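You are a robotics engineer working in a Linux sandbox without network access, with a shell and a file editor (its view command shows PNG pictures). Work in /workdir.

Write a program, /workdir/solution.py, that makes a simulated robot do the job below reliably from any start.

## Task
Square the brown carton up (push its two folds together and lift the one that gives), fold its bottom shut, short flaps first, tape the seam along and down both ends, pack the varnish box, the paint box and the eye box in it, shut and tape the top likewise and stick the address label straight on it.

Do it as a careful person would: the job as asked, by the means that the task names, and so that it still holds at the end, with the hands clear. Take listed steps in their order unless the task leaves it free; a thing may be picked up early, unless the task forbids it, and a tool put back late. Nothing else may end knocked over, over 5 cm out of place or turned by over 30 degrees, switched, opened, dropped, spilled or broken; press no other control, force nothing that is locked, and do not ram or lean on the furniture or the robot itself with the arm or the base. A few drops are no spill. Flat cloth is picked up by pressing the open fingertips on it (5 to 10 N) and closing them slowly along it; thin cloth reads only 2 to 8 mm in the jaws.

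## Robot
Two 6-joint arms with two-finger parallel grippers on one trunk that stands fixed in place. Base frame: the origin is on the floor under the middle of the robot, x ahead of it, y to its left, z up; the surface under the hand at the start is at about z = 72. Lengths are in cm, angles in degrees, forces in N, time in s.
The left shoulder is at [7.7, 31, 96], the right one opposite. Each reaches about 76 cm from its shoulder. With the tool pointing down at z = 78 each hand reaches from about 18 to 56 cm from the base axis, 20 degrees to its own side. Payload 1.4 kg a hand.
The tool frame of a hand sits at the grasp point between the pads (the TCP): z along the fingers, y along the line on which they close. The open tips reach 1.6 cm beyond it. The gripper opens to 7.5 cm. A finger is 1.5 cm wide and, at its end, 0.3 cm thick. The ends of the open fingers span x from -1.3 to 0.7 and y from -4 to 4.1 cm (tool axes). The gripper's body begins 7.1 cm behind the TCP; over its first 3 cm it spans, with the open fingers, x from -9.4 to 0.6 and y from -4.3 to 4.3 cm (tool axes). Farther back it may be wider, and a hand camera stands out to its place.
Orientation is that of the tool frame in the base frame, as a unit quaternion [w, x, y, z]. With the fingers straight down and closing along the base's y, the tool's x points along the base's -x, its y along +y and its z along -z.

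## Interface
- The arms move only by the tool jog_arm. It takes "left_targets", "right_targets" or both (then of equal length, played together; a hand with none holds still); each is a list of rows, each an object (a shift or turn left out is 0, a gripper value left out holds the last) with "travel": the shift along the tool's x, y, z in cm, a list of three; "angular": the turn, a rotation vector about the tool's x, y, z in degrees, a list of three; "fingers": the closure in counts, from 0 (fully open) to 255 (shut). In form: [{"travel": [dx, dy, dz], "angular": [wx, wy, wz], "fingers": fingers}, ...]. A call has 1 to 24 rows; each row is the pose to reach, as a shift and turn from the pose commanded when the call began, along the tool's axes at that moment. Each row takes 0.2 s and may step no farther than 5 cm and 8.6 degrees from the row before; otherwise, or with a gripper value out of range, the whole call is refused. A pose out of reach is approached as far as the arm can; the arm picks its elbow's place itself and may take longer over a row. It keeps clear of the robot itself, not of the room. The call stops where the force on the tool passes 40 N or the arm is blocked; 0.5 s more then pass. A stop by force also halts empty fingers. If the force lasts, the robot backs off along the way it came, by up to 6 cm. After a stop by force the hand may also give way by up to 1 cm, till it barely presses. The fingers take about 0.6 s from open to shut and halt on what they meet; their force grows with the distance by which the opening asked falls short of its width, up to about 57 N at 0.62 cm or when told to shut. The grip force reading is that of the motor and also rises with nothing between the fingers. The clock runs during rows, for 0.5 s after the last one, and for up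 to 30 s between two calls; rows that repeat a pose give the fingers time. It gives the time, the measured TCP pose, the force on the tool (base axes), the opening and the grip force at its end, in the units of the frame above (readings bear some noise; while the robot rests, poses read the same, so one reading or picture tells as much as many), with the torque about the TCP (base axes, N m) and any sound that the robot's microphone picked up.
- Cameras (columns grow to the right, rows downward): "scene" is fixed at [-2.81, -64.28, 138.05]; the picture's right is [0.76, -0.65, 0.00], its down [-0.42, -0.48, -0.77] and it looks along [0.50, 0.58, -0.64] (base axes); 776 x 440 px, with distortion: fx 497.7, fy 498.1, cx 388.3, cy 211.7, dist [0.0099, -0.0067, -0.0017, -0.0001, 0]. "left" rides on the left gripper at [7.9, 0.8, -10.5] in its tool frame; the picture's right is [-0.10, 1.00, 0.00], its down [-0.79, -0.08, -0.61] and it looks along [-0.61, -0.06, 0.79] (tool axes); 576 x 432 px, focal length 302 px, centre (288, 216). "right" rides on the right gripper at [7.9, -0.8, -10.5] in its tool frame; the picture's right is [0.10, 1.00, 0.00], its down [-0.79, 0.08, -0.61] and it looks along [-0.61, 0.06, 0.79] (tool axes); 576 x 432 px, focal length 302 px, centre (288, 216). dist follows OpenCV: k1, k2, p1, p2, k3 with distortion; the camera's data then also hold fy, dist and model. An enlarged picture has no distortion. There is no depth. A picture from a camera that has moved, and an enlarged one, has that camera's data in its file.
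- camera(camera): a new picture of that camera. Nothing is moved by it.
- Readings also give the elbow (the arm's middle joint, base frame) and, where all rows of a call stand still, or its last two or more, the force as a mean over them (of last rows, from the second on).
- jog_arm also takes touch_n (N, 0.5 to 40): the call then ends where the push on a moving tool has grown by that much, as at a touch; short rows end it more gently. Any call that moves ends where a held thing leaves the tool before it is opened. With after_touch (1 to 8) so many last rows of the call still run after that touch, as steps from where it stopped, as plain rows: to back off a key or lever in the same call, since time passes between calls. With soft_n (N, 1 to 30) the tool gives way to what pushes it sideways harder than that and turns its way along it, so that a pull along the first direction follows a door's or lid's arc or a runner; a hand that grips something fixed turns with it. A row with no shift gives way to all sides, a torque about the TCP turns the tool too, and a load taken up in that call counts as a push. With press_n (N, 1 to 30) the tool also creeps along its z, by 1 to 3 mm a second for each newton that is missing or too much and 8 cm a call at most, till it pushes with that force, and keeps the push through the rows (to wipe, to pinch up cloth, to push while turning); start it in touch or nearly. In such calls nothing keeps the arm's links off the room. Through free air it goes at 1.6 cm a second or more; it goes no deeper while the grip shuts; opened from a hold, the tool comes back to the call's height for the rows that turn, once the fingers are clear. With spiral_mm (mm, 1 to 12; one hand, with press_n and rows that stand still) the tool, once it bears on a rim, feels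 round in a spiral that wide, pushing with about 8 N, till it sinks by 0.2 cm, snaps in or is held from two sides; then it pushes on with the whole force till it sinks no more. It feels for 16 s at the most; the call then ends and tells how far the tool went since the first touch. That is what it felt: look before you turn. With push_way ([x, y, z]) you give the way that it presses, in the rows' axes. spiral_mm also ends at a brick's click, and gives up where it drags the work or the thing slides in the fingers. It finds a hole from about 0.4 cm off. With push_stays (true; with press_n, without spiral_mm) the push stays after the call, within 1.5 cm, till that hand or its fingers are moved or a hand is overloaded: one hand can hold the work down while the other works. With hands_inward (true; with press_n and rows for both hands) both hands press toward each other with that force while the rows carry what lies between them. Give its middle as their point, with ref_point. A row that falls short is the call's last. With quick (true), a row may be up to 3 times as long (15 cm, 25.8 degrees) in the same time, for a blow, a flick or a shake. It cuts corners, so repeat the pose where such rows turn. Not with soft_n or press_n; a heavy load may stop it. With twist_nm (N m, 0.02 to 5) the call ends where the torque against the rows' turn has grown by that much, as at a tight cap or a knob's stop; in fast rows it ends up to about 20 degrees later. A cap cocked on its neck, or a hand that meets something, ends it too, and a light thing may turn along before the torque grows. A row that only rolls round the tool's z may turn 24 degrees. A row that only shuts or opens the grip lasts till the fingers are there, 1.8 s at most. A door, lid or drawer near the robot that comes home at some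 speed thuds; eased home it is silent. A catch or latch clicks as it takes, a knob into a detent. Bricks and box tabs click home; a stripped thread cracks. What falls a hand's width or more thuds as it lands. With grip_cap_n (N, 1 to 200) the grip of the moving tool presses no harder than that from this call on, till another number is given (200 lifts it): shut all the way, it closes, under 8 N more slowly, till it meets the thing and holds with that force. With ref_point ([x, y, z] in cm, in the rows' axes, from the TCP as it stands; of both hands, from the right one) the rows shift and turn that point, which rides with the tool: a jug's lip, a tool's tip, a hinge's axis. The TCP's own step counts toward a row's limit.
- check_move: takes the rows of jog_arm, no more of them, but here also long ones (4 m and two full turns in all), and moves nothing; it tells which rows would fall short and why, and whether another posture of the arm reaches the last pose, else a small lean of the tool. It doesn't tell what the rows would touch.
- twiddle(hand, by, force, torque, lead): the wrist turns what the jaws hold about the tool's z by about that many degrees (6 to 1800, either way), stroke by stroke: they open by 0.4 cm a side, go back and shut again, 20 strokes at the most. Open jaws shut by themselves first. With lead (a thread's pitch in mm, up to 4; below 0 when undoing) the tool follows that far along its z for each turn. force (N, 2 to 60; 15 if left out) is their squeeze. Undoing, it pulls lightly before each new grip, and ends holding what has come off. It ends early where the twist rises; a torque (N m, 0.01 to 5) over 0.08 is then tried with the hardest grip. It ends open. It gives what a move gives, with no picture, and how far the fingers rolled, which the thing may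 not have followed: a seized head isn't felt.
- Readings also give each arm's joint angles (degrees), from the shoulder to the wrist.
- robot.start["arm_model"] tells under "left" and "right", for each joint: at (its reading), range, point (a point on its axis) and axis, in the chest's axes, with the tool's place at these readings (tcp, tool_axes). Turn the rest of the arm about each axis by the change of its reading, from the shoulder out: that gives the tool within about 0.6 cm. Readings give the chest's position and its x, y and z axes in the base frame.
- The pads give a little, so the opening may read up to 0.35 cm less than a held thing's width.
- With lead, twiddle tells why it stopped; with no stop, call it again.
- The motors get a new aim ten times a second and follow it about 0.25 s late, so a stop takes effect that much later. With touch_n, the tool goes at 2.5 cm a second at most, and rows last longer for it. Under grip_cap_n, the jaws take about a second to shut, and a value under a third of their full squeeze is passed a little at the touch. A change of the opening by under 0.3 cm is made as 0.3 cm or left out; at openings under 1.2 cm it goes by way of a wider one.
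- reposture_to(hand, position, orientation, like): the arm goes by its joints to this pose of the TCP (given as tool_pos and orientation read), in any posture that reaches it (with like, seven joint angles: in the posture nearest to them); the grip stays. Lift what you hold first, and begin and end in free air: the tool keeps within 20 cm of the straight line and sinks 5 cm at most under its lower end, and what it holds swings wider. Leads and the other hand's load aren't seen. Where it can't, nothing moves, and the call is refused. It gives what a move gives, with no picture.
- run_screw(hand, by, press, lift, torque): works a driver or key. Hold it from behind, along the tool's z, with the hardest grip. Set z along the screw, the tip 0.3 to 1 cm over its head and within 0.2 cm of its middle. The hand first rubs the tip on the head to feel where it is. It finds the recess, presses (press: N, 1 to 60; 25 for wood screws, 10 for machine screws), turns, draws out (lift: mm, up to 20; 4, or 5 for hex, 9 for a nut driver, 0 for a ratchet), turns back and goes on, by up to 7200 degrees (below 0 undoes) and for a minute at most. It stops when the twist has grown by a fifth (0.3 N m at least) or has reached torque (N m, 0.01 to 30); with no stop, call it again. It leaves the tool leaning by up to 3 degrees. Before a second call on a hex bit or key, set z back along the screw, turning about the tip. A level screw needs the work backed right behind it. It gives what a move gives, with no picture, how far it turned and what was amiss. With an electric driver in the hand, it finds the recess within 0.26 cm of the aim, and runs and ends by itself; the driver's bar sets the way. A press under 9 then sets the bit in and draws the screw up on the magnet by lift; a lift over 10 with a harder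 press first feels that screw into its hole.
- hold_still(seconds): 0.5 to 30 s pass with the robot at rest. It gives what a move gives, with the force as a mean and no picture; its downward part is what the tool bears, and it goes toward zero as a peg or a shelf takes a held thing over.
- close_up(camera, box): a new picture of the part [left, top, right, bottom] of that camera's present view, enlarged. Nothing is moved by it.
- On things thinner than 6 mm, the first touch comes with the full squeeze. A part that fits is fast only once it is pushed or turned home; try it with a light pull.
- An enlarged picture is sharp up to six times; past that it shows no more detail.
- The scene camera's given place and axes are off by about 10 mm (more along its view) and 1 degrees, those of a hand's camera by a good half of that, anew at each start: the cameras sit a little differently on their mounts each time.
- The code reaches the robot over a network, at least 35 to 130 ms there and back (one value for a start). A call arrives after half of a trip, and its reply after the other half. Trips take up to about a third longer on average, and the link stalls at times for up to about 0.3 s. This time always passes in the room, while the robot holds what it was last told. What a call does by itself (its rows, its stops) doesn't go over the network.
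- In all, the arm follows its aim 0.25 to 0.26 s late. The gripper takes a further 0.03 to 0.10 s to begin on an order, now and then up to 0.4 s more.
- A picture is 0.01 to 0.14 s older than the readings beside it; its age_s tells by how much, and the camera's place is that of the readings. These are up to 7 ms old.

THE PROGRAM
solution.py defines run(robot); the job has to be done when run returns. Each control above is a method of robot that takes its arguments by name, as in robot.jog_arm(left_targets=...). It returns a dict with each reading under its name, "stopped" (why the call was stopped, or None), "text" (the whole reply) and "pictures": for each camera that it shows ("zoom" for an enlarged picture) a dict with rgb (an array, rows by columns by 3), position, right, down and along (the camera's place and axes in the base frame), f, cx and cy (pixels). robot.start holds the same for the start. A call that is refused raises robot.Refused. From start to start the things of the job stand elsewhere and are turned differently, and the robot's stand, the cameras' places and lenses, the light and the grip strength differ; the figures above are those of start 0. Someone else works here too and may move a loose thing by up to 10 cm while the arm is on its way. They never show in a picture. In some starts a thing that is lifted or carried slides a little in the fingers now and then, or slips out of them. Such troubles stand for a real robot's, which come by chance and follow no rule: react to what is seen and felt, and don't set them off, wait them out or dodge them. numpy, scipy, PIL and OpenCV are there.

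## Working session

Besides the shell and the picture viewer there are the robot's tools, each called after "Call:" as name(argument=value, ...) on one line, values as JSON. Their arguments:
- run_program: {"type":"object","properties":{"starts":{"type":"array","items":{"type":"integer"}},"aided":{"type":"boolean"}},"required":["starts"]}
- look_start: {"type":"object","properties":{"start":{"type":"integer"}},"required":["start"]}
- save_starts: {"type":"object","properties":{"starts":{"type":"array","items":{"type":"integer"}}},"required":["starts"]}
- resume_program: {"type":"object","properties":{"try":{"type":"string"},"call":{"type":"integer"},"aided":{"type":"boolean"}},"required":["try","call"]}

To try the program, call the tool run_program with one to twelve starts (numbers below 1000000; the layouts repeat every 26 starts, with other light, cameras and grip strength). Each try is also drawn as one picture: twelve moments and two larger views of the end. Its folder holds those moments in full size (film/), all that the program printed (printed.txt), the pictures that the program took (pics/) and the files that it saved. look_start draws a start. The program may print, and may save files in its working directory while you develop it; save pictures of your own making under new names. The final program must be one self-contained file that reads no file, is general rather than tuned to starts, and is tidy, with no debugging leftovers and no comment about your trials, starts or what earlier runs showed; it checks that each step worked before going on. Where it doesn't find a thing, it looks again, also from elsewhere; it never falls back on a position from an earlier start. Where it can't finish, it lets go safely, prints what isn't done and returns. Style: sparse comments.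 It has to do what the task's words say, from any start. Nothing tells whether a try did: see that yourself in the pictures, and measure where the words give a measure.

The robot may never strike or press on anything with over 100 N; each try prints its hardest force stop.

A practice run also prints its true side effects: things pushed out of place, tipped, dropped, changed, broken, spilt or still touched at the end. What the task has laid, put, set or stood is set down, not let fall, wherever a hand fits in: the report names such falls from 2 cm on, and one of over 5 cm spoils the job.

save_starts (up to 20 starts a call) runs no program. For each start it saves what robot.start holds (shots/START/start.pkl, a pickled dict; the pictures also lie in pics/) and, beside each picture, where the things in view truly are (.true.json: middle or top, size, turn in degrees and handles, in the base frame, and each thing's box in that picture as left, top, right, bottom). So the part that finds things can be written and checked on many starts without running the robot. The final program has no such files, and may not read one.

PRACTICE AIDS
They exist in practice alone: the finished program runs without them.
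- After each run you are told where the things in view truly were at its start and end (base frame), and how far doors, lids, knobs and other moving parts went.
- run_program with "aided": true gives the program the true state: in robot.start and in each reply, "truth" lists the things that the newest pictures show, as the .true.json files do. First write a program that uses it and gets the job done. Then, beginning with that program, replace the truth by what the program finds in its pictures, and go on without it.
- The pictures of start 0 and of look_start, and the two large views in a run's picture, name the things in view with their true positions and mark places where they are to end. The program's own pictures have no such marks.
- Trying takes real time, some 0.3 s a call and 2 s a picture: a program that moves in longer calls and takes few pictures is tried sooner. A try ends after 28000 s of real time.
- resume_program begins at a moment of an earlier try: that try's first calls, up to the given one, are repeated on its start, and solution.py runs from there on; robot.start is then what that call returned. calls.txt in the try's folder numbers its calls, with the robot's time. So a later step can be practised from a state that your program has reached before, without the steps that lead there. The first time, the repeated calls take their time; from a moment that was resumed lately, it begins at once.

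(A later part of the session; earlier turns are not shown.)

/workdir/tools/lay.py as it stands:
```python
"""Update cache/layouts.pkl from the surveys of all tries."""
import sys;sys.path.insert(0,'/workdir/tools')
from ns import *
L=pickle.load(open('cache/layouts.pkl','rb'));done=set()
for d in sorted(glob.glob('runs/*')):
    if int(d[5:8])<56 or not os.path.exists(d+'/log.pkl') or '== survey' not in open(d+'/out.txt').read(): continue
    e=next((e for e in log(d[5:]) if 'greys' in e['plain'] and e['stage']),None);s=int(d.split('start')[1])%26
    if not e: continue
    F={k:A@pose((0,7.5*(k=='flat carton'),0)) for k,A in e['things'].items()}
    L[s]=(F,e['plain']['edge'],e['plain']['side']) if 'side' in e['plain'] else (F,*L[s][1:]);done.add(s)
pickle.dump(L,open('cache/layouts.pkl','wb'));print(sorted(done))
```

```bash
cd /workdir && for d in runs/079_start*; do echo "#### $d"; grep "^==\|TROUBLE\|HALT\|CRASH\|STOP\|bare\|inside\|rub\|label" $d/out.txt | cut -c1-200 | head -60; done
```

```text
#### runs/079_start79
== survey call 0 t 0
== square call 52 t 98.6
== stand call 119 t 214.7
== seal1 call 139 t 255.5
358 bare []
== turn call 358 t 679.8
== pack call 393 t 756.5
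  inside [3.81 0.96 0.5 ] (array([3.8, 0.8, 2.9]), 85.0, 0)
  inside [-2.55  0.85  0.51] (array([-2.5,  0.7,  2.3]), 85.0, 0)
  inside [-2.79  0.4   2.47] (array([-2.8, -0. ,  5.3]), 84.0, 0)
== seal2 call 510 t 962.9
709 bare []
== label call 709 t 1342.5
730 seen label feeder True [320.84   0.72] err -0.2 -0.0 yaw 0.7
  label [ 0.17  0.09  0.21 15.82] 73.18687659030694 0.4607006769414169
  label [ 0.11 -0.07 -0.85  0.  ] 126.99662253099572 0.6540906744592236
   rub [-4.6  2.4  0. ] [-4.19  2.7  -0.16]
   rub [-4.6  0.   0. ] [-4.2   1.81 -0.15]
   rub [4.6 0.  0. ] [ 4.53  0.23 -0.26]
   rub [ 4.6 -2.4  0. ] [ 4.74 -0.89 -0.16]
   rub [-4.6 -2.4  0. ] [-4.23 -1.98 -0.15]
== gun call 774 t 1458.5
== clear call 788 t 1478.3
== end call 795 t 1497.8
#### runs/079_start80
== survey call 0 t 0
== square call 52 t 95.1
== stand call 116 t 209.5
== seal1 call 135 t 250.3
372 bare []
== turn call 372 t 709.3
== pack call 409 t 785.7
  inside [ 2.99 -0.54  0.59] (array([ 3.2, -0.5,  2.9]), -99.0, 0)
  inside [-3.55  0.54  0.52] (array([-3.4,  0.5,  2.3]), 81.0, 0)
  inside [-4.41 -0.21  2.66] (array([-4.1, -0.4,  5.3]), -99.0, 0)
== seal2 call 521 t 972.9
722 bare []
== label call 722 t 1352.5
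726 seen label feeder True [394.91   0.61] err -0.0 0.1 yaw -1.3
  label [ 0.04 -0.02  1.25 14.54] 81.13237450730567 0.7947026430133519
  label [-0.07 -0.13 -0.35  0.  ] 141.99630423672446 0.8027728991072794
   rub [-4.6  2.4  0. ] [-3.03  3.24 -0.09]
   rub [-4.6  0.   0. ] [-3.57  1.97 -0.03]
   rub [4.6 0.  0. ] [ 4.2   0.39 -0.13]
   rub [ 4.6 -2.4  0. ] [ 4.36 -1.06 -0.05]
   rub [-4.6 -2.4  0. ] [-3.13 -2.26 -0.12]
== gun call 770 t 1432.8
== clear call 784 t 1452.0
== end call 790 t 1466.6
#### runs/079_start81
== survey call 0 t 0
== square call 52 t 96.5
== stand call 120 t 217.8
== seal1 call 137 t 255.7
358 bare []
== turn call 358 t 669.0
== pack call 394 t 744.6
  inside [ 2.84 -0.65  1.15] (array([ 3.1, -0.8,  2.9]), 87.0, 0)
  inside [-3.3  0.1  1. ] (array([-3. , -0.1,  2.3]), 86.0, 0)
  inside [-3.63 -1.66  3.15] (array([-3.4, -2.1,  5.3]), 86.0, 0)
== seal2 call 515 t 951.9
TROUBLE 708 the right hand cannot reach its work ['<module>', 'seal', 'move_to', 'carry', 'choose']
TROUBLE 720 the right hand cannot reach its work ['<module>', 'seal', 'move_to', 'carry', 'choose']
TROUBLE 733 the right hand cannot reach its work ['<module>', 'seal', 'move_to', 'carry', 'choose']
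TROUBLE 746 the right hand cannot reach its work ['<module>', 'seal', 'move_to', 'carry', 'choose']
HALT Halt('the right hand cannot reach its work') [('attempt', 2020), ('seal', 1749), ('move_to', 1729), ('carry', 1331), ('choose', 473)]
#### runs/079_start85
== survey call 0 t 0
== square call 52 t 95.3
== stand call 134 t 240.6
== seal1 call 153 t 282.3
393 bare []
== turn call 393 t 735.2
== pack call 430 t 816.1
  inside [ 3.3  -0.08  0.54] (array([ 3.3, -0.3,  2.9]), 89.0, 0)
STOP 474 stopped in row 6 (left hand): the held thing left the tool; the commanded pose is now the measured one ['shift', 'f', 'pick', 'line']
TROUBLE 474 the paint box has slipped out of the fingers ['shift', 'pick', 'line', 'follow', 'check_hold']
  inside None (array([15. , 37.7,  1.6]), -6.0, 0)
  inside [-2.93  1.37  0.43] (array([-2.9,  1.1,  2.3]), 88.0, 0)
  inside [-3.59 -1.86  2.81] (array([-3.7, -2.2,  5.3]), 89.0, 0)
== seal2 call 567 t 1050.7
776 bare []
== label call 776 t 1434.1
779 seen label feeder True [399.76   0.67] err -0.0 -0.3 yaw -0.8
  label [-0.37 -0.    0.54 14.5 ] 98.06778604427075 0.832984984347738
  label [ 0.18 -0.18 -0.89  0.  ] 142.20812534036514 0.8033692711595075
   rub [-4.6  2.4  0. ] [-3.22  3.2  -0.11]
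   rub [-4.6  0.   0. ] [-3.64  1.85 -0.02]
   rub [4.6 0.  0. ] [ 4.2   0.44 -0.12]
   rub [ 4.6 -2.4  0. ] [ 4.49 -1.33 -0.03]
   rub [-4.6 -2.4  0. ] [-3.44 -1.59 -0.09]
== gun call 822 t 1507.4
== clear call 838 t 1530.4
== end call 845 t 1546.0
#### runs/079_start89
== survey call 0 t 0
== square call 52 t 96.9
== stand call 138 t 237.7
== seal1 call 158 t 278.4
374 bare []
== turn call 374 t 682.1
== pack call 411 t 760.5
  inside [ 2.78 -0.68  0.31] (array([ 2.7, -0.9,  2.9]), -98.0, 0)
  inside [-3.21  0.77  0.42] (array([-3.2,  0.6,  2.3]), -97.0, 0)
  inside [-4.09 -0.11  3.14] (array([-4.1, -0.4,  5.3]), -96.0, 0)
== seal2 call 512 t 930.6
711 bare [[10.9, -2.0], [10.9, -3.0], [10.9, -4.0]]
822 bare [[10.9, -2.0], [10.9, -3.0], [10.9, -4.0]]
932 bare [[10.9, -2.0], [10.9, -3.0], [10.9, -4.0]]
TROUBLE 932 the tape does not cover the seam ['_run_module_as_main', '_run_code', '<module>', 'seal']
950 bare [[10.9, -2.0], [10.9, -3.0], [10.9, -4.0]]
1060 bare [[10.9, -2.0], [10.9, -3.0], [10.9, -4.0]]
1170 bare [[10.9, -2.0], [10.9, -3.0], [10.9, -4.0]]
1280 bare [[10.9, -2.0], [10.9, -3.0], [10.9, -4.0]]
TROUBLE 1280 the tape does not cover the seam ['_run_module_as_main', '_run_code', '<module>', 'seal']
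1298 bare [[10.9, -3.0], [10.9, -4.0]]
1408 bare [[10.9, -2.0], [10.9, -3.0], [10.9, -4.0]]
1519 bare [[10.9, -2.0], [10.9, -3.0], [10.9, -4.0]]
1629 bare [[10.9, -2.0], [10.9, -3.0], [10.9, -4.0]]
TROUBLE 1629 the tape does not cover the seam ['_run_module_as_main', '_run_code', '<module>', 'seal']
1647 bare [[10.9, -3.0], [10.9, -4.0]]
1758 bare [[10.9, -2.0], [10.9, -3.0], [10.9, -4.0]]
1869 bare []
== label call 1869 t 3641.1
1890 seen label feeder True [215.84   0.79] err 0.2 -0.3 yaw -0.5
  label [ 0.02  0.09  1.61 17.18] 83.75314802796716 0.5185841239469069
  label [-0.47  0.16 -1.88  0.  ] 138.21793687953698 0.7223732653418132
   rub [-4.6  2.4  0. ] [-4.03  2.96 -0.03]
   rub [-4.6  0.   0. ] [-4.24  1.19  0.02]
   rub [4.6 0.  0. ] [ 4.65  0.07 -0.12]
   rub [ 4.6 -2.4  0. ] [ 4.92 -1.35 -0.01]
   rub [-4.6 -2.4  0. ] [-4.14 -1.73  0.01]
== gun call 1934 t 3762.4
== clear call 1948 t 3781.4
== end call 1955 t 3800.6
#### runs/079_start91
== survey call 0 t 0
== square call 52 t 98.1
== stand call 134 t 237.9
== seal1 call 153 t 280.2
373 bare []
== turn call 373 t 699.5
== pack call 409 t 778.1
  inside [ 3.4  -0.52  1.02] (array([ 3.7, -0.6,  2.9]), -92.0, 0)
  inside [-2.78  0.84  0.6 ] (array([-2.4,  0.7,  2.3]), -93.0, 0)
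  inside [-2.53 -0.11  2.21] (array([-2.7, -0.7,  5.3]), -92.0, 0)
== seal2 call 519 t 959.7
723 bare []
== label call 723 t 1359.1
727 seen label feeder True [410.23   0.58] err 0.1 0.0 yaw 1.3
  label [ 0.2   0.76 -1.25 16.  ] 119.5708983765433 0.5436963241297398
  label [-0.26  0.05 -1.6   0.  ] 151.09892869309772 0.7754393731438108
   rub [-4.6  2.4  0. ] [-2.24  3.26  0.11]
   rub [-4.6  0.   0. ] [-2.94  2.26  0.18]
   rub [4.6 0.  0. ] [3.63 0.87 0.14]
   rub [ 4.6 -2.4  0. ] [ 4.01 -0.53  0.26]
   rub [-4.6 -2.4  0. ] [-2.75 -1.44  0.2 ]
== gun call 771 t 1437.3
== clear call 790 t 1462.1
== end call 797 t 1477.0
#### runs/079_start95
== survey call 0 t 0
== square call 52 t 95.7
STOP 76 stopped in row 5 (left hand): the held thing left the tool; the commanded pose is now the measured one ['shift', 'f', 'pick', 'line']
TROUBLE 76 the paint box has slipped out of the fingers ['shift', 'pick', 'line', 'follow', 'check_hold']
STOP 77 stopped in row 1 (left hand): the held thing left the tool; the commanded pose is now the measured one ['recover', 'let_go', 'withdraw', 'line']
== stand call 154 t 272.3
== seal1 call 173 t 312.6
STOP 348 stopped in row 6 (right hand): the held thing left the tool; the commanded pose is now the measured one ['put', 'go', 'travel', 'travel']
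TROUBLE 348 the tape gun has slipped out of the fingers ['go', 'travel', 'travel', 'follow', 'check_hold']
387 bare []
== turn call 387 t 734.9
== pack call 423 t 809.7
  inside [ 3.07 -0.07  0.67] (array([ 3.1, -0.3,  2.9]), 87.0, 0)
  inside [-2.68 -3.74  0.4 ] (array([-2.6, -4. ,  2.3]), 86.0, 0)
  inside [-3.93 -1.1   3.19] (array([-3.9, -1.5,  5.3]), 91.0, 0)
== seal2 call 525 t 982.7
STOP 600 row 8 (row 8: the arm would meet the other arm; short by 0.6 cm and 1.0 degrees) ['fold', 'bring', 'travel', 'travel']
TROUBLE 600 the left hand was stopped on its way ['shut', 'fold', 'bring', 'travel', 'travel']
STOP 601 row 1 (row 1: the arm would meet the other arm; short by 0.3 cm and 1.0 degrees) ['recover', 'let_go', 'withdraw', 'line']
STOP 620 row 10 (row 10: the arm would meet the other arm; short by 1.4 cm and 4.0 degrees) ['fold', 'bring', 'travel', 'travel']
TROUBLE 620 the left hand was stopped on its way ['shut', 'fold', 'bring', 'travel', 'travel']
STOP 639 row 9 (row 9: the arm would meet the other arm; short by 0.7 cm and 2.0 degrees) ['fold', 'bring', 'travel', 'travel']
TROUBLE 639 the left hand was stopped on its way ['shut', 'fold', 'bring', 'travel', 'travel']
STOP 660 row 7 (row 7: the arm would meet the other arm; short by 0.4 cm and 1.0 degrees) ['fold', 'bring', 'travel', 'travel']
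TROUBLE 660 the left hand was stopped on its way ['shut', 'fold', 'bring', 'travel', 'travel']
HALT Halt('the left hand was stopped on its way') [('attempt', 2020), ('seal', 1747), ('shut', 1571), ('fold', 1525), ('bring', 1062), ('travel', 2124), ('travel', 482)]
#### runs/079_start96
== survey call 0 t 0
== square call 52 t 96.7
== stand call 160 t 272.3
== seal1 call 179 t 312.4
452 bare []
== turn call 452 t 827.5
== pack call 490 t 906.5
  inside [ 2.96 -0.53  0.7 ] (array([ 3. , -0.6,  2.9]), -90.0, 0)
  inside [-3.24  0.63  0.37] (array([-3.2,  0.5,  2.3]), 90.0, 0)
  inside [-3.27 -0.17  3.03] (array([-3.3, -0.5,  5.3]), -89.0, 0)
== seal2 call 606 t 1109.6
804 bare []
== label call 804 t 1475.8
824 seen label feeder True [378.49   0.61] err 0.1 0.2 yaw 0.3
  label [-0.15  0.27  0.6  13.42] 72.1825745130895 0.6348835045183209
  label [ 0.11 -0.45 -1.5   0.  ] 102.11738054420667 0.6885929879712566
   rub [-4.6  2.4  0. ] [-3.38  3.14 -0.04]
   rub [-4.6  0.   0. ] [-3.59  1.94 -0.02]
   rub [4.6 0.  0. ] [ 4.36  0.3  -0.12]
   rub [ 4.6 -2.4  0. ] [ 4.73 -0.83  0.  ]
   rub [-4.6 -2.4  0. ] [-3.54 -1.94 -0.05]
== gun call 868 t 1588.8
== clear call 882 t 1606.8
== end call 889 t 1626.3
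```

View /workdir/runs/079_start79/film.png

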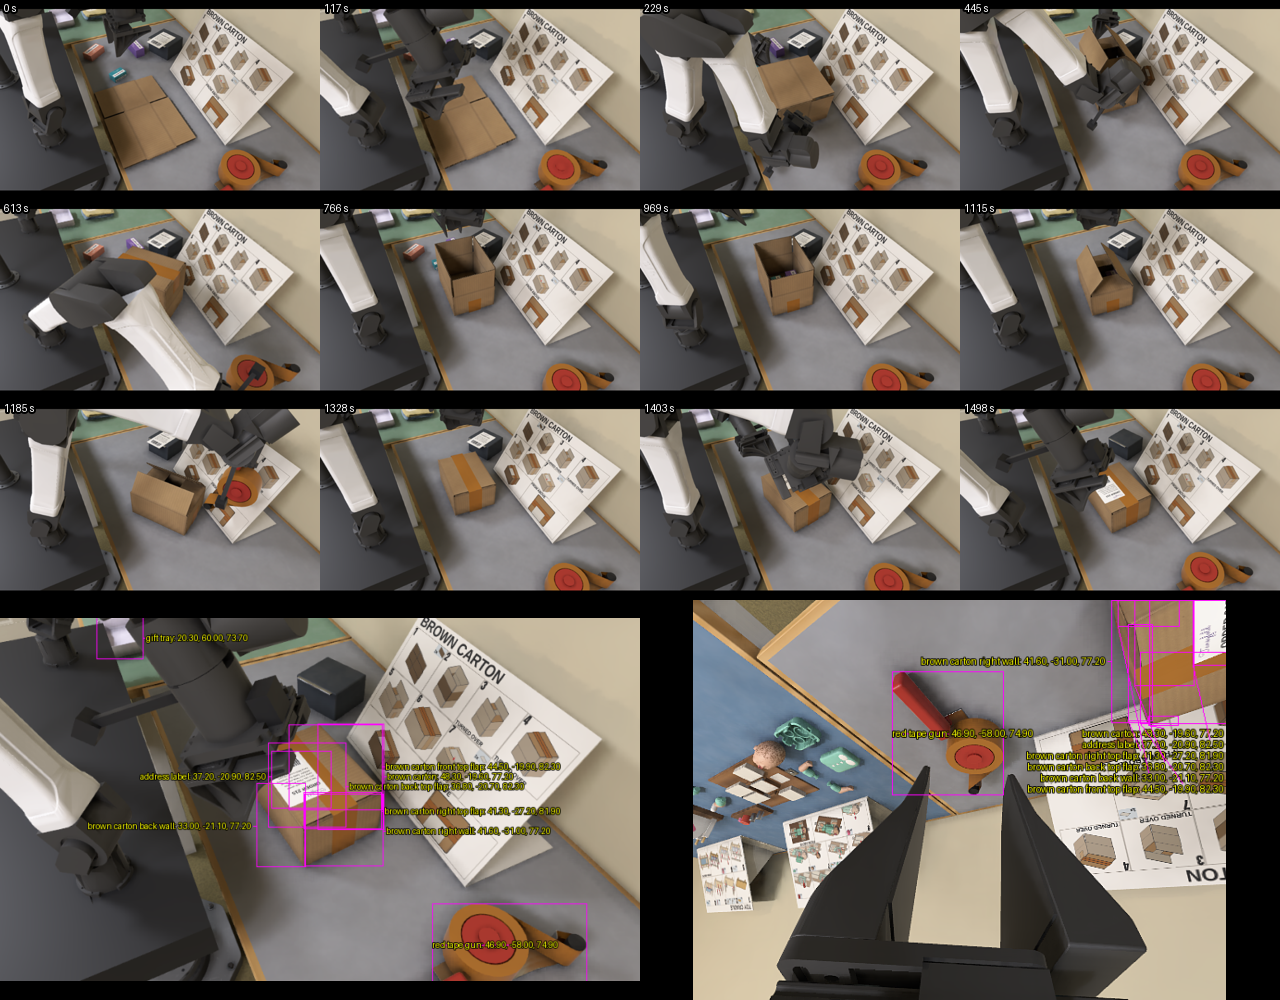

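```bash
cd /workdir && python3 tools/lay.py | tail -3; cat tools/o.sh /tmp/v1.py /tmp/v2.py; cat dev.py | head -120; ls runs/079_start89 runs/079_start89/film
```

```text
[0, 1, 2, 3, 4, 5, 7, 9, 11, 13, 14, 17, 18, 25]
#!/bin/bash
# o.sh NNN [grep -v pattern] [from-stage]: compact logs of a batch of tries
cd /workdir; for d in runs/$1*; do echo "#### ${d#runs/}"; sed -n "/^== ${3:-}/,\$p" $d/out.txt | sed 's/ like/ L/; s/skew/sk/g; s/up -*1.00 //; s/SEEN.*\( L [0-9.]*\).*| TRUE/\1/; s/ z84.6//; s/ n0 f0 l0 r0//; s/\[ */[/g; s/  */ /g' | grep -v "${2:-zzz}" | cut -c1-190; done
import sys;sys.path.insert(0,'/workdir/tools')
from ns import *
run=sys.argv[1];ns=[int(x) for x in sys.argv[2].split(',')]
V=views_of(run,ns);ims=[]
for v in V:
    e=v.entry;c=Carton(**e['carton'])
    ims.append(cv2.putText(cv2.resize(crop(v,v.rgb,c.outline),(384,288)),'%d %s'%(v.n,v.camera),(4,14),0,.5,(255,255,0),1))
sheet(ims,3)
import sys;sys.path.insert(0,'/workdir/tools')
from ns import *
ims=[]
for a in sys.argv[1:]:
  run,ns=a.split(':')
  for v in views_of('078_start'+run if len(run)<4 else run,[int(x) for x in ns.split(',')]):
    ims.append(cv2.putText(cv2.resize(v.rgb,(400,300),interpolation=cv2.INTER_AREA),'%s %d %s'%(run,v.n,v.camera),(4,14),0,.5,(255,255,0),1))
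sheet(ims,3,400)


# ---- development only
import pickle, time, traceback, dataclasses
np.set_printoptions(precision=2, suppress=True, linewidth=190)
DRY = globals().get("DRY", False)
G = dict(n=0, truth={}, gauge=pose(), mem={}, clock=0)


def print(*a):
    with open('out.txt', 'a') as f:
        f.write(' '.join(str(x) for x in a) + '\n')


def patch(cls):
    def deco(f):
        old = getattr(cls, f.__name__)
        setattr(cls, f.__name__, lambda s, *a, **k: f(s, old, *a, **k))
    return deco


def state_of(g):
    arms = {h: {k: (v.name if k == 'held' and v else v) for k, v in vars(a).items()} for h, a in g.arms.items()}
    plain = {k: v for k, v in vars(g).items() if k in ('mounts', 'greys', 'edge', 'side', 'fold_place', 'pinched', 'label_at')}
    return dict(G={k: G[k] for k in ('n', 'gauge', 'mem', 'clock')}, errors=dict(ERRORS), arms=arms, plain=plain, things={n: t.at for n, t in g.things.items()},
                extra={n: {k: getattr(t, k) for k in ('home', 'taken_from', 'inside')} for n, t in g.things.items()}, carton=g.carton and dataclasses.asdict(g.carton))


def restore(g, st):
    g.side = 35
    G.update(st['G']); ERRORS.update(st['errors']); vars(g).update(st['plain'])
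    for h, a in st['arms'].items():
        vars(g.arms[h]).update(a, held=g.things.get(a['held']))
    for n, at in st['things'].items():
        g.things[n].at = at
        vars(g.things[n]).update(st.get('extra', {}).get(n, {}))
    g.carton = st['carton'] and Carton(**st['carton'])


def note(g, cam=None, stage=None):
    if DRY:
        return
    r = {k: v for k, v in G['last'].items() if k not in ('pictures', 'text')} if cam else {}
    pics = {c: {k: v for k, v in p.items() if k != 'rgb'} for c, p in G['last'].get('pictures', {}).items()} if cam else {}
    with open('log.pkl', 'ab') as f:
        pickle.dump(dict(state_of(g), n=G['n'], r=r, pics=pics, cam=cam, stage=stage), f)


@patch(Rig)
def call(g, old, name, **k):
    r = G['last'] = old(g, name, **k)
    G['n'] += 1
    G['clock'] = r.get('clock', G['clock'])
    if r.get('truth'):
        G['now'] = {t['name'].replace('brown carton ', ''): t for t in r['truth']}
        G['truth'].update(G['now'])
    short = [v for k, v in r.items() if 'out of reach' in k]
    if r.get('stopped') or short:
        print('STOP', G['n'], (r['stopped'] or short[0])[:130], [f.name for f in traceback.extract_stack() if f.name not in ('<lambda>', 'call', 'follow')][-4:])
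    if name in ('camera', 'close_up'):
        note(g, k['camera'])
    return r


_best = best_path


def best_path(paths, *a, **k):
    i, score = _best(paths, *a, **k)
    if paths and score > (12 if DRY else 12) and traceback.extract_stack()[-2].name != 'plan_peeling':
        print('  score %.0f' % score, list(paths), [f.name for f in traceback.extract_stack() if f.name not in ('<lambda>', 'choose', 'best_path')][-2:],
              *[int(inverse(h, p[i])[1].min()) for h, p in paths.items()], *[clearance(h, inverse(h, p[i])[0], *a[1:5]).round(1) for h, p in paths.items()],
              *['z', next(iter(paths.values()))[i][0, :3, 2], 'x', next(iter(paths.values()))[i][0, :3, 0]] * DRY)
    return i, score


@patch(Rig)
def travel(g, old, hand, *a, **k):
    try:
        old(g, hand, *a, **k)
    finally:
        if g.lack > 0.8:
            print('  lack %.1f' % g.lack, hand, [f.name for f in traceback.extract_stack() if f.name not in ('<lambda>', 'travel')][-3:])


def show(g, tag='', hands=HANDS):
    for h in hands:
        a = g.arms[h]
        print('   ', G['n'], tag, h[0], a.tip, 'err', a.tip - apply(a.aim, a.point), 'felt', a.felt().round(1), 'gap', a.gap)


def true_frames():
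    T, o = G['truth'], {}
    for n, k, d in (('leaflet', 'leaflet', 90), ('label feeder', 'address label', 90), ('tape gun', 'red tape gun', 0), *[(b, b, 0) for b in BOXES]):
        if k in T:
            o[n] = flat(*T[k]['centre'][:2], T[k]['yaw'] + d) @ pose(vec(2.6 * (n == 'label feeder'), 0, 0))
    if 'inside' in T:
        o['flat carton'] = flat(*T['inside']['top'][:2], T['inside']['yaw'] + 90) @ pose(vec(4.5, -7.5, 0))
    return o


def true_carton():
    """Text on the carton's true state, in the program's frame."""
    t = G.get('now', {})
    th = next((t[k]['now'] for k in ('right wall', 'left wall') if k in t), 180 - t['back wall']['now'] if 'back wall' in t else 90)
    d, n = vec(0, -cos(th), sin(th)) * 15, vec(0, sin(th), cos(th)) * 0.175
    mid = dict(front=vec(0, 0, 0.175), left=vec(0, 10.5, 0.35) + d / 2 + n, right=vec(0, -10.5, 0.35) + d / 2 - n, back=vec(0, 0, 0.525) + d)
    P = [(vec(-4.5, 0, 7.8), t['inside']['top'])] if 'inside' in t else []
    for w, m in mid.items():
        k = 'brown carton' if w == 'front' else w + ' wall'
        if k in t:
            P.append((m, t[k]['centre']))
        for e, s in (('bottom', -1), ('top', 1)):
            if f'{w} {e} flap' in t:
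                P.append((m + X * s * (5.1 if w in ('front', 'back') else 4.7), t[f'{w} {e} flap']['pivot']))
    if len(P) < 3:
        return None, 'unseen'
    A, B = np.array([p[0] for p in P]), np.array([p[1] for p in P], float)
    R = Rotation.align_vectors(B - B.mean(0), A - A.mean(0))[0].as_matrix()
    K = G['gauge'] @ pose(B.mean(0) - R @ A.mean(0), R)
runs/079_start89:
calls.txt
film
film.png
log.pkl
out.txt
pics
printed.txt
solution.py

runs/079_start89/film:
00_0s.png
01_1118s.png
02_2035s.png
03_2432s.png
04_2690s.png
05_2946s.png
06_3205s.png
07_3367s.png
08_3449s.png
09_3606s.png
10_3738s.png
11_3801s.png
```

```bash
cd /workdir && sed -n 120,200p dev.py; tools/o.sh 079_start81 zzz seal2 | head -50; grep "roll" runs/079_start81/out.txt
```

```text
    K = G['gauge'] @ pose(B.mean(0) - R @ A.mean(0), R)
    C = apply(K, d / 2 + 0.35 * Z)
    return pose(C, K[:3, :3]), '(%.1f %.1f z%.1f) yaw %.1f skew %.1f up %.2f ' % (*C, heading(K[:3, 1]) - 90, th - 90, K[2, 0]) + ' '.join(sorted(
        '%s%s=%.0f' % (n.split()[-2][0].upper(), n[0], v['now']) for n, v in t.items() if 'flap' in n and abs(v['now']) > 2.5))


def tell(g, tag, cam='scene'):
    """A picture for the truth's sake."""
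    if not DRY and G['truth']:
        g.call('camera', camera=cam)
        print('   ', G['n'], tag, true_carton()[1])


def text(c):
    return '(%.1f %.1f) yaw %.1f skew %.1f n%.0f f%.0f l%.0f r%.0f' % (c.x, c.y, c.yaw, c.skew, c.near, c.far, c.left, c.right)


@patch(Carton)
def fitted(c, old, *a, **k):
    if DRY:
        return c, 1, 999
    t0 = time.process_time()
    new, like, area = old(c, *a, **k)
    print(G['n'], 'SEEN', text(new), 'like %.2f/%.0f' % (like, area * like), '| TRUE', true_carton()[1] if G['truth'] else '')
    return new, like, area


@patch(Thing)
def match(t, old, *a, **k):
    if DRY:
        if t.name in BOXES and t.at is None:
            t.at = G['g'].carton.at @ G['goal']
        return t.at is not None
    ok = old(t, *a, **k)
    true = true_frames().get(t.name)
    if not G['mem'].get('surveyed'):
        G['mem'].setdefault('q', []).append('%s%s%.2f' % (t.name[:2], '+-'[not ok], t.quality[1]))
        return ok
    err = '' if true is None or not ok else inv(G['gauge'] @ true) @ t.at
    print(G['n'], 'seen', t.name, ok, np.round(t.quality, 2), '' if isinstance(err, str) else 'err %.1f %.1f yaw %.1f' % (*err[:2, 3], wrap(heading(err[:3, 0]), 180)))
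    return ok


@patch(World)
def survey(g, old):
    old(g)
    G['mem']['surveyed'] = True
    true = true_frames()
    names = [n for n in true if n != 'leaflet']
    if names:
        A, B = np.array([true[n][:3, 3] for n in names]), np.array([g.things[n].at[:3, 3] for n in names])
        a, b = A - A.mean(0), B - B.mean(0)
        R = rot(Z, angle(np.cross(a, b)[:, 2].sum(), (a * b).sum()))
        G['gauge'] = pose(B.mean(0) - R @ A.mean(0), R)
    print(*G['mem'].get('q', []))
    print('edge', g.edge, g.side, *['%s(%.0f,%.0f,%.0f)' % (n[:4], *t.at[:2, 3], heading(t.at[:3, 0])) +
                            ('e%.1f' % apart(G['gauge'] @ true[n], t.at)[0] if n in true else '') for n, t in g.things.items()])


for _cls, _name in [(Mover, 'carry'), (Mover, 'pick'), (Mover, 'release'), (Mover, 'slide'), (Folder, 'open_flat'), (Folder, 'fold'), (Folder, 'trap_short_flaps'), (World, 'search')]:
    def _wrap(old=getattr(_cls, _name), name=_name):
        def f(g, *a, **k):
            print(G['n'], '>', name, *[text(x) if isinstance(x, Carton) else x.name if isinstance(x, Thing) else x[:2, 3].round(1) if np.shape(x) == (4, 4) else x
                                      for x in a if np.ndim(x) == 0 or np.shape(x) == (4, 4)])
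            return old(g, *a, **k)
        return f
    setattr(_cls, _name, _wrap())


@patch(Folder)
def plan_fold(g, old, *a, **k):
    track, flank = old(g, *a, **k)
    if len(a) > 5:
        print('  flank %.0f' % flank, apply(inv(g.carton.rim), apply(track(0), END)), track(0)[:3, 2], clearance('left', inverse('left', np.array([track(0), track(50)]))[0], 0, a[5]))
    return track, flank


def staged(cls, stages):
    def run(robot):
        g = G['g'] = cls(robot)
        G['truth'] = {t['name'].replace('brown carton ', ''): t for t in robot.start.get('truth') or []}
#### 079_start81
== seal2 call 515 t 951.9
521 L 0.73 (38.9 -15.6 z77.2) yaw -2.9 sk -0.3 Bf=90 Bl=90 Br=90
521 > fold right right 110
541 L 0.73 (38.9 -15.6 z77.2) yaw -2.9 sk -0.3 Bf=90 Bl=90 Br=90 Tr=54
541 > fold left left 110
561 L 0.74 (38.8 -15.2 z77.2) yaw -4.0 sk -0.3 Bf=90 Bl=90 Br=90 Tl=57 Tr=54
561 > trap_short_flaps
 flank 55 [-9.56 3. 6.67] [-0. -0.64 -0.77] [5.01 0.73]
599 L 0.89 (39.1 -15.9 z77.2) yaw -11.1 sk -0.4 Bf=90 Bl=90 Br=90 Tb=38 Tl=85 Tr=86
599 > fold right far 90
618 L 0.88 (39.1 -15.9 z77.2) yaw -10.9 sk -0.4 Bl=90 Br=90 Tb=37 Tf=43 Tl=86 Tr=86
 tape place 46.5 -19.0 43.0
618 > carry (46.5 -19.0) yaw 43.0 sk 0.0 n41 f43 l86 r87
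623 L 0.84 (39.1 -15.9 z77.2) yaw -10.9 sk -0.4 Bb=90 Br=90 Tb=37 Tf=43 Tl=86 Tr=86
635 L 0.80 (46.6 -19.0 z77.2) yaw 42.2 sk -0.3 Br=90 Tb=37 Tf=43 Tl=86 Tr=86
637 > pick right tape gun
641 seen tape gun True [246.91 0.39] err -0.2 -0.0 yaw -0.6
651 seen tape gun True [154.59 0.55] err 1.0 -2.1 yaw 7.9
651 L 0.71 (46.6 -19.0 z77.2) yaw 42.2 sk -0.3 Tb=37 Tf=43 Tl=86 Tr=86
 roll -12,2:0.2/-0.9/0.0 -10,2:0.3/-0.9/0.4 -7,2:-0.1/1.1/0.3 -4,2:-0.3/0.7/0.3 0,2:0.1/-0.8/0.2 13,1:0.0/0.1/-0.0 13,-1:0.1/-0.0/0.0 12,-1:0.6/0.6/-0.3 12,-4:0.1/0.6/0.1 12,-6:0.0/0.6/-0.0 
694 > release right [55.6 -54.6]
703 L 0.39 (50.3 -2.5 z77.2) yaw 64.7 sk -0.3 Tb=90 Tf=90 Tl=90 Tr=90
703 L 0.61 (50.3 -2.5 z77.2) yaw 64.7 sk -0.3 Tb=90 Tf=90 Tl=90 Tr=90
708 L 0.67 (50.3 -2.5 z77.2) yaw 64.7 sk -0.3 Tb=90 Tf=90 Tl=90 Tr=90
708 > carry (39.5 -16.0) yaw -3.0 sk 0.0 n90 f90 l90 r90
 score 254 ['right'] ['f', 'carry'] -10 [3.7 4.7 4.7 4.7 4.7 1.2 3.7 2.1]
TROUBLE 708 the right hand cannot reach its work ['<module>', 'seal', 'move_to', 'carry', 'choose']
720 L 0.65 (50.3 -2.5 z77.2) yaw 64.7 sk -0.3 Tb=90 Tf=90 Tl=90 Tr=90
720 > carry (39.5 -16.0) yaw -3.0 sk 0.0 n90 f90 l90 r90
 score 252 ['right'] ['f', 'carry'] -10 [3.7 4.7 4.7 4.7 4.7 1.2 3.7 2.1]
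TROUBLE 720 the right hand cannot reach its work ['<module>', 'seal', 'move_to', 'carry', 'choose']
733 L 0.65 (50.3 -2.5 z77.2) yaw 64.7 sk -0.3 Tb=90 Tf=90 Tl=90 Tr=90
733 > carry (39.5 -16.0) yaw -3.0 sk 0.0 n90 f90 l90 r90
 score 254 ['right'] ['f', 'carry'] -10 [3.7 4.7 4.7 4.7 4.7 1.2 3.7 2.1]
TROUBLE 733 the right hand cannot reach its work ['<module>', 'seal', 'move_to', 'carry', 'choose']
746 L 0.65 (50.3 -2.5 z77.2) yaw 64.7 sk -0.3 Tb=90 Tf=90 Tl=90 Tr=90
746 > carry (39.5 -16.0) yaw -3.0 sk 0.0 n90 f90 l90 r90
 score 254 ['right'] ['f', 'carry'] -10 [3.7 4.7 4.7 4.7 4.7 1.2 3.7 2.1]
TROUBLE 746 the right hand cannot reach its work ['<module>', 'seal', 'move_to', 'carry', 'choose']
HALT Halt('the right hand cannot reach its work') [('attempt', 2020), ('seal', 1749), ('move_to', 1729), ('carry', 1331), ('choose', 473)]
  roll -12,-6:-0.1/-0.9/-0.2 -12,-6:-0.1/-0.8/-0.1 -12,-3:0.1/-1.1/0.0 -12,-1:0.1/-1.2/0.0 -12,2:0.0/-0.9/0.2 -10,2:0.4/-0.9/0.5 -7,2:-0.1/1.0/0.4 13,1:-0.1/0.0/-0.1 13,-1:0.1/-0.0/0.1 12,-1:0.5/0.8/-0.4 12,-4:0.1/0.7/-0.1 12,-6:0.0/0.7/0.2 12,-6:-2.0/0.3/-1.0 16,-5:0.7/-0.0/0.9 17,3:0.0/0.0/0.2 trim [-0.7  0.2 -0.8]
  roll -12,2:0.2/-0.9/0.0 -10,2:0.3/-0.9/0.4 -7,2:-0.1/1.1/0.3 -4,2:-0.3/0.7/0.3 0,2:0.1/-0.8/0.2 13,1:0.0/0.1/-0.0 13,-1:0.1/-0.0/0.0 12,-1:0.6/0.6/-0.3 12,-4:0.1/0.6/0.1 12,-6:0.0/0.6/-0.0 12,-6:-2.0/0.2/-1.0 16,-5:0.8/-0.1/0.9 17,3:-0.0/0.0/0.0 trim [-0.6  0.2 -0.9]
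```

```bash
cd /workdir && tools/o.sh 079_start89 zzz seal2 | head -36; grep "roll" runs/079_start89/out.txt | cut -c1-420
```

```text
#### 079_start89
== seal2 call 512 t 930.6
517 L 0.76 (38.3 -17.6 z77.2) yaw -6.1 sk -0.3 Bf=90 Bl=90 Br=90
517 > fold right right 110
536 L 0.80 (38.3 -17.9 z77.2) yaw -6.0 sk -0.3 Bf=90 Bl=90 Br=90 Tr=52
536 > fold left left 110
556 L 0.81 (38.3 -17.7 z77.2) yaw -6.1 sk -0.3 Bf=90 Bl=90 Br=90 Tl=57 Tr=52
556 > trap_short_flaps
 flank 53 [-9.54 3. 6.62] [-0. -0.64 -0.77] [5.34 0.91]
581 L 0.88 (38.3 -17.7 z77.2) yaw -6.6 sk -0.3 Bl=90 Tb=41 Tl=86 Tr=86
581 > fold right far 90
601 L 0.86 (38.3 -17.7 z77.2) yaw -6.6 sk -0.3 Bl=90 Tb=40 Tf=43 Tl=86 Tr=86
 score 14 ['right'] ['tape', 'station'] 26 [5.4 5.4 5.4 5.4 5.4 5.4 5.4 1.3 5.4 5.4]
 tape place 44.0 -22.0 39.0
601 > carry (44.0 -22.0) yaw 39.0 sk 0.0 n41 f45 l87 r87
606 L 0.81 (38.3 -17.8 z77.2) yaw -6.6 sk -0.3 Bb=90 Bf=90 Bl=90 Br=90 Tb=40 Tf=43 Tl=86 Tr=86
617 L 0.86 (43.9 -21.8 z77.2) yaw 39.2 sk -0.3 Tb=40 Tf=43 Tl=86 Tr=86
618 > pick right tape gun
623 seen tape gun True [88.08 0.4 ] err 0.2 -0.2 yaw 0.6
632 seen tape gun True [192.89 0.55] err 0.7 -2.6 yaw -22.5
632 L 0.87 (43.9 -21.8 z77.2) yaw 39.1 sk -0.3 Br=90 Tb=40 Tf=43 Tl=86 Tr=86
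 roll -12,-6:-0.1/-1.0/-0.2 -12,-6:-0.1/-1.0/0.1 -12,-3:-0.0/-1.0/0.0 -12,-1:0.0/-1.0/0.0 -12,0:0.3/-0.8/0.2 -12,2:0.0/-1.1/0.2 -10,2:0.3/-1.1/0.6 -9,2:0.7/-0.4/0.7 13,1:-0.1/0.1/0.0 13,-1:-
676 > release right [46.6 -61.5]
686 L 0.71 (43.9 -21.8 z77.2) yaw 39.1 sk -0.3 Tb=90 Tf=90 Tl=90 Tr=90
686 > carry (39.5 -18.0) yaw -6.0 sk 0.0 n90 f90 l90 r90
692 L 0.73 (43.9 -21.8 z77.2) yaw 39.1 sk -0.3 Bb=90 Bf=90 Br=90 Tb=90 Tf=90 Tl=90 Tr=90
704 L 0.69 (39.2 -17.8 z77.2) yaw -7.7 sk -0.3 Tb=90 Tf=90 Tl=90 Tr=90
711 bare [[10.9, -2.0], [10.9, -3.0], [10.9, -4.0]]
 score 14 ['right'] ['tape', 'station'] 26 [5.4 5.4 5.4 5.4 5.4 5.4 5.4 1.3 5.4 5.4]
 tape place 44.0 -22.0 39.0
711 > carry (44.0 -22.0) yaw 39.0 sk 0.0 n90 f90 l90 r90
717 L 0.72 (39.2 -17.8 z77.2) yaw -7.7 sk -0.3 Bb=90 Bf=90 Br=90 Tb=90 Tf=90 Tl=90 Tr=90
728 L 0.70 (44.0 -21.7 z77.2) yaw 38.6 sk -0.3 Tb=90 Tf=90 Tl=90 Tr=90
729 > pick right tape gun
734 seen tape gun True [105.93 0.41] err 0.2 -0.3 yaw -0.2
743 seen tape gun True [201.14 0.54] err 0.7 -2.7 yaw -10.9
  roll -12,-6:-0.1/-0.9/-0.4 -12,-6:-0.1/-0.9/-0.3 -12,-3:0.1/-0.9/0.1 -12,-1:0.2/-1.0/0.3 -12,2:0.0/-1.2/0.3 -10,2:0.1/-0.9/0.3 -7,2:-0.1/1.1/0.2 0,2:0.0/-0.7/0.3 13,1:0.1/-0.1/0.1 13,-1:-0.2/-0.1/-0.2 12,-1:0.2/0.5/-0.6 12,-4:0.1/0.4/0.1 12,-6:0.0/0.4/0.0 12,-6:-1.5/0.1/-0.8 16,-5:0.6/-0.1/0.8 17,3:0.1/0.2/0.3 trim [-0.5  0.1 -0.5]
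  roll -12,-6:-0.1/-1.0/-0.2 -12,-6:-0.1/-1.0/0.1 -12,-3:-0.0/-1.0/0.0 -12,-1:0.0/-1.0/0.0 -12,0:0.3/-0.8/0.2 -12,2:0.0/-1.1/0.2 -10,2:0.3/-1.1/0.6 -9,2:0.7/-0.4/0.7 13,1:-0.1/0.1/0.0 13,-1:-0.1/-0.1/-0.0 12,-1:0.3/0.6/-0.7 12,-4:3.8/7.0/-4.1 12,-6:2.9/9.7/-5.7 12,-6:-5.4/10.1/-5.3 16,-5:-6.2/4.3/-5.1 17,3:3.5/-3.3/3.4 trim [-1.6  0.8 -1.6]
  roll -12,0:0.2/0.9/0.2 -12,2:0.6/-1.2/0.3 -10,2:0.2/-1.2/0.5 -7,2:-0.1/0.9/0.4 13,1:-0.0/0.1/-0.0 13,-1:-0.0/0.1/-0.2 12,-1:2.3/4.0/-2.1 12,-4:2.7/7.6/-4.2 12,-6:2.3/9.7/-5.7 12,-6:-5.4/10.3/-5.5 16,-5:-2.0/0.8/1.9 17,3:0.5/-0.9/2.1 trim [-0.8  0.1 -1.2]
  roll -12,2:0.2/-0.8/0.3 -10,2:0.4/-1.0/0.4 -7,2:-0.2/0.9/0.5 13,1:0.1/0.3/-0.1 13,-1:-0.1/-0.1/-0.1 12,-1:3.0/4.7/-2.2 12,-4:2.3/7.8/-4.1 12,-6:2.0/9.7/-5.7 12,-6:-5.5/10.3/-5.6 16,-5:-3.4/1.1/0.2 17,3:1.6/-0.9/3.1 trim [-1.2  0.2 -1.7]
  roll -12,2:0.4/-1.0/0.3 -10,2:0.2/-1.1/0.5 -7,2:-0.0/1.1/0.5 13,1:-0.1/0.2/-0.2 13,-1:-0.1/-0.2/-0.0 12,-1:3.1/5.0/-2.1 12,-4:2.2/7.8/-4.1 12,-6:1.8/9.5/-5.7 12,-6:-5.4/10.5/-5.5 16,-5:-6.0/4.6/-5.3 17,3:3.3/-3.2/3.3 trim [-1.7  1.  -1.7]
  roll -14,-6:-0.7/0.6/-0.8 -12,2:0.4/-0.8/0.4 -10,2:0.3/-0.8/0.3 -7,2:-0.1/0.7/0.5 -4,2:-0.2/0.7/0.5 13,1:-0.0/0.3/0.0 13,-1:0.0/-0.1/-0.3 12,-1:3.5/5.4/-2.3 12,-4:1.9/7.7/-4.1 12,-6:1.8/9.5/-5.7 12,-6:-5.5/10.3/-5.5 16,-5:-1.3/0.9/2.1 17,3:0.2/-0.9/1.8 trim [-0.6  0.2 -1.2]
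  roll -12,2:0.4/-1.1/0.3 -10,2:0.5/-1.1/0.4 -9,2:0.8/-0.4/0.8 13,1:0.1/0.4/0.1 13,-1:-0.4/-0.2/-0.1 12,-1:3.4/5.3/-2.2 12,-4:2.0/7.8/-4.0 12,-6:1.9/9.7/-5.6 12,-6:-5.1/10.5/-5.3 16,-5:-2.9/1.3/0.9 17,3:1.0/-0.9/2.7 trim [-0.9  0.4 -1.5]
  roll -14,-6:-0.9/0.5/-0.7 -12,2:0.2/-0.9/0.3 -10,2:0.3/-1.0/0.4 -7,2:-0.0/0.8/0.6 13,1:0.1/0.2/0.0 13,-1:0.1/-0.0/-0.1 12,-1:2.8/4.9/-2.3 12,-4:2.3/7.8/-4.1 12,-6:1.9/9.6/-5.7 12,-6:-5.2/10.4/-5.4 16,-5:-2.9/1.2/0.8 17,3:1.0/-1.2/2.7 trim [-0.9  0.3 -1.5]
  roll -12,2:0.4/-1.0/0.3 -10,2:0.4/-1.0/0.5 -7,2:-0.1/1.0/0.4 13,1:-0.1/0.2/-0.1 13,-1:-0.1/-0.1/-0.0 12,-1:3.1/5.1/-2.0 12,-4:2.3/7.8/-4.1 12,-6:1.8/9.6/-5.7 12,-6:-5.1/10.5/-5.5 16,-5:-5.6/2.4/-2.8 17,3:2.8/-1.8/3.3 trim [-1.5  0.6 -1.7]
  roll -14,-6:-0.9/0.6/-0.8 -12,2:0.3/-1.0/0.2 -10,2:0.2/-1.1/0.5 -7,2:-0.1/0.9/0.5 13,1:-0.0/0.1/-0.1 13,-1:-0.0/-0.1/-0.0 12,-1:2.5/4.5/-2.2 12,-4:2.5/7.8/-4.1 12,-6:2.1/9.6/-5.7 12,-6:-5.4/10.6/-5.6 16,-5:-2.6/1.3/0.8 17,3:0.7/-1.1/2.6 trim [-1.1  0.3 -1.6]
  roll -14,-6:-0.7/0.7/-0.9 -12,2:0.4/-0.8/0.3 -10,2:0.2/-0.8/0.3 -7,2:-0.0/0.8/0.5 13,1:0.0/0.2/0.0 13,-1:-0.1/-0.2/-0.1 12,-1:2.5/4.5/-2.0 12,-4:2.7/7.6/-4.1 12,-6:2.0/9.6/-5.8 12,-6:-5.3/10.4/-5.5 16,-5:-2.8/1.5/0.8 17,3:0.8/-1.2/2.6 trim [-1.1  0.3 -1.6]
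  roll -12,2:0.4/-1.1/0.2 -10,2:0.3/-0.9/0.5 -7,2:-0.2/0.9/0.4 13,1:0.1/0.2/-0.0 13,-1:-0.0/0.0/-0.0 12,-1:0.7/2.1/-1.4 12,-4:-1.5/1.9/-3.6 12,-6:-0.0/1.4/0.1 12,-6:-2.1/0.2/1.2 16,-5:1.6/-0.2/2.3 17,3:0.4/-0.2/0.5 trim [-1.   0.1 -1.2]
```

```bash
cd /workdir && sed -n '683,704p' runs/079_start81/calls.txt | cut -c1-260; ls runs/079_start81/film; grep -n "LANE\|TAPED" src/e_fit.py; cat runs/079_start81/printed.txt | head
```

```text
683 1244.5 s jog_arm
684 1245.5 s jog_arm
685 1247.2 s jog_arm
686 1248.8 s jog_arm
687 1252.0 s jog_arm
688 1252.8 s jog_arm
689 1254.8 s jog_arm
690 1256.7 s jog_arm
691 1258.3 s jog_arm
692 1263.5 s jog_arm
693 1269.0 s jog_arm
694 1274.2 s jog_arm
695 1275.8 s jog_arm
696 1277.7 s jog_arm
697 1279.1 s jog_arm
698 1280.6 s jog_arm
699 1286.0 s jog_arm
700 1291.1 s jog_arm
701 1291.2 s camera
702 1291.3 s camera
703 1291.4 s camera
704 1294.6 s jog_arm
00_0s.png
01_118s.png
02_214s.png
03_402s.png
04_569s.png
05_745s.png
06_831s.png
07_962s.png
08_1111s.png
09_1188s.png
10_1297s.png
11_1373s.png
276:LANE = np.concatenate([vec(0, -10.9, np.arange(-4, -0.9)), vec(0, np.arange(-9.5, 10), 0.2), vec(0, 10.9, np.arange(-1, -4.1, -1))])
277:TAPED = 0.2
350:        normals = np.where(LANE[:, 2:] > 0, Z, np.sign(LANE) * Y) @ self.rim[:3, :3].T
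351:        points = apply(self.rim, LANE[:, None, None] + vec(np.array([(-1.6, -1, 1, 1.6), (-4.2, -3.4, 3.4, 4.2)]), 0, 0))
352:        contrast, seen = np.zeros((2, len(LANE)))
```

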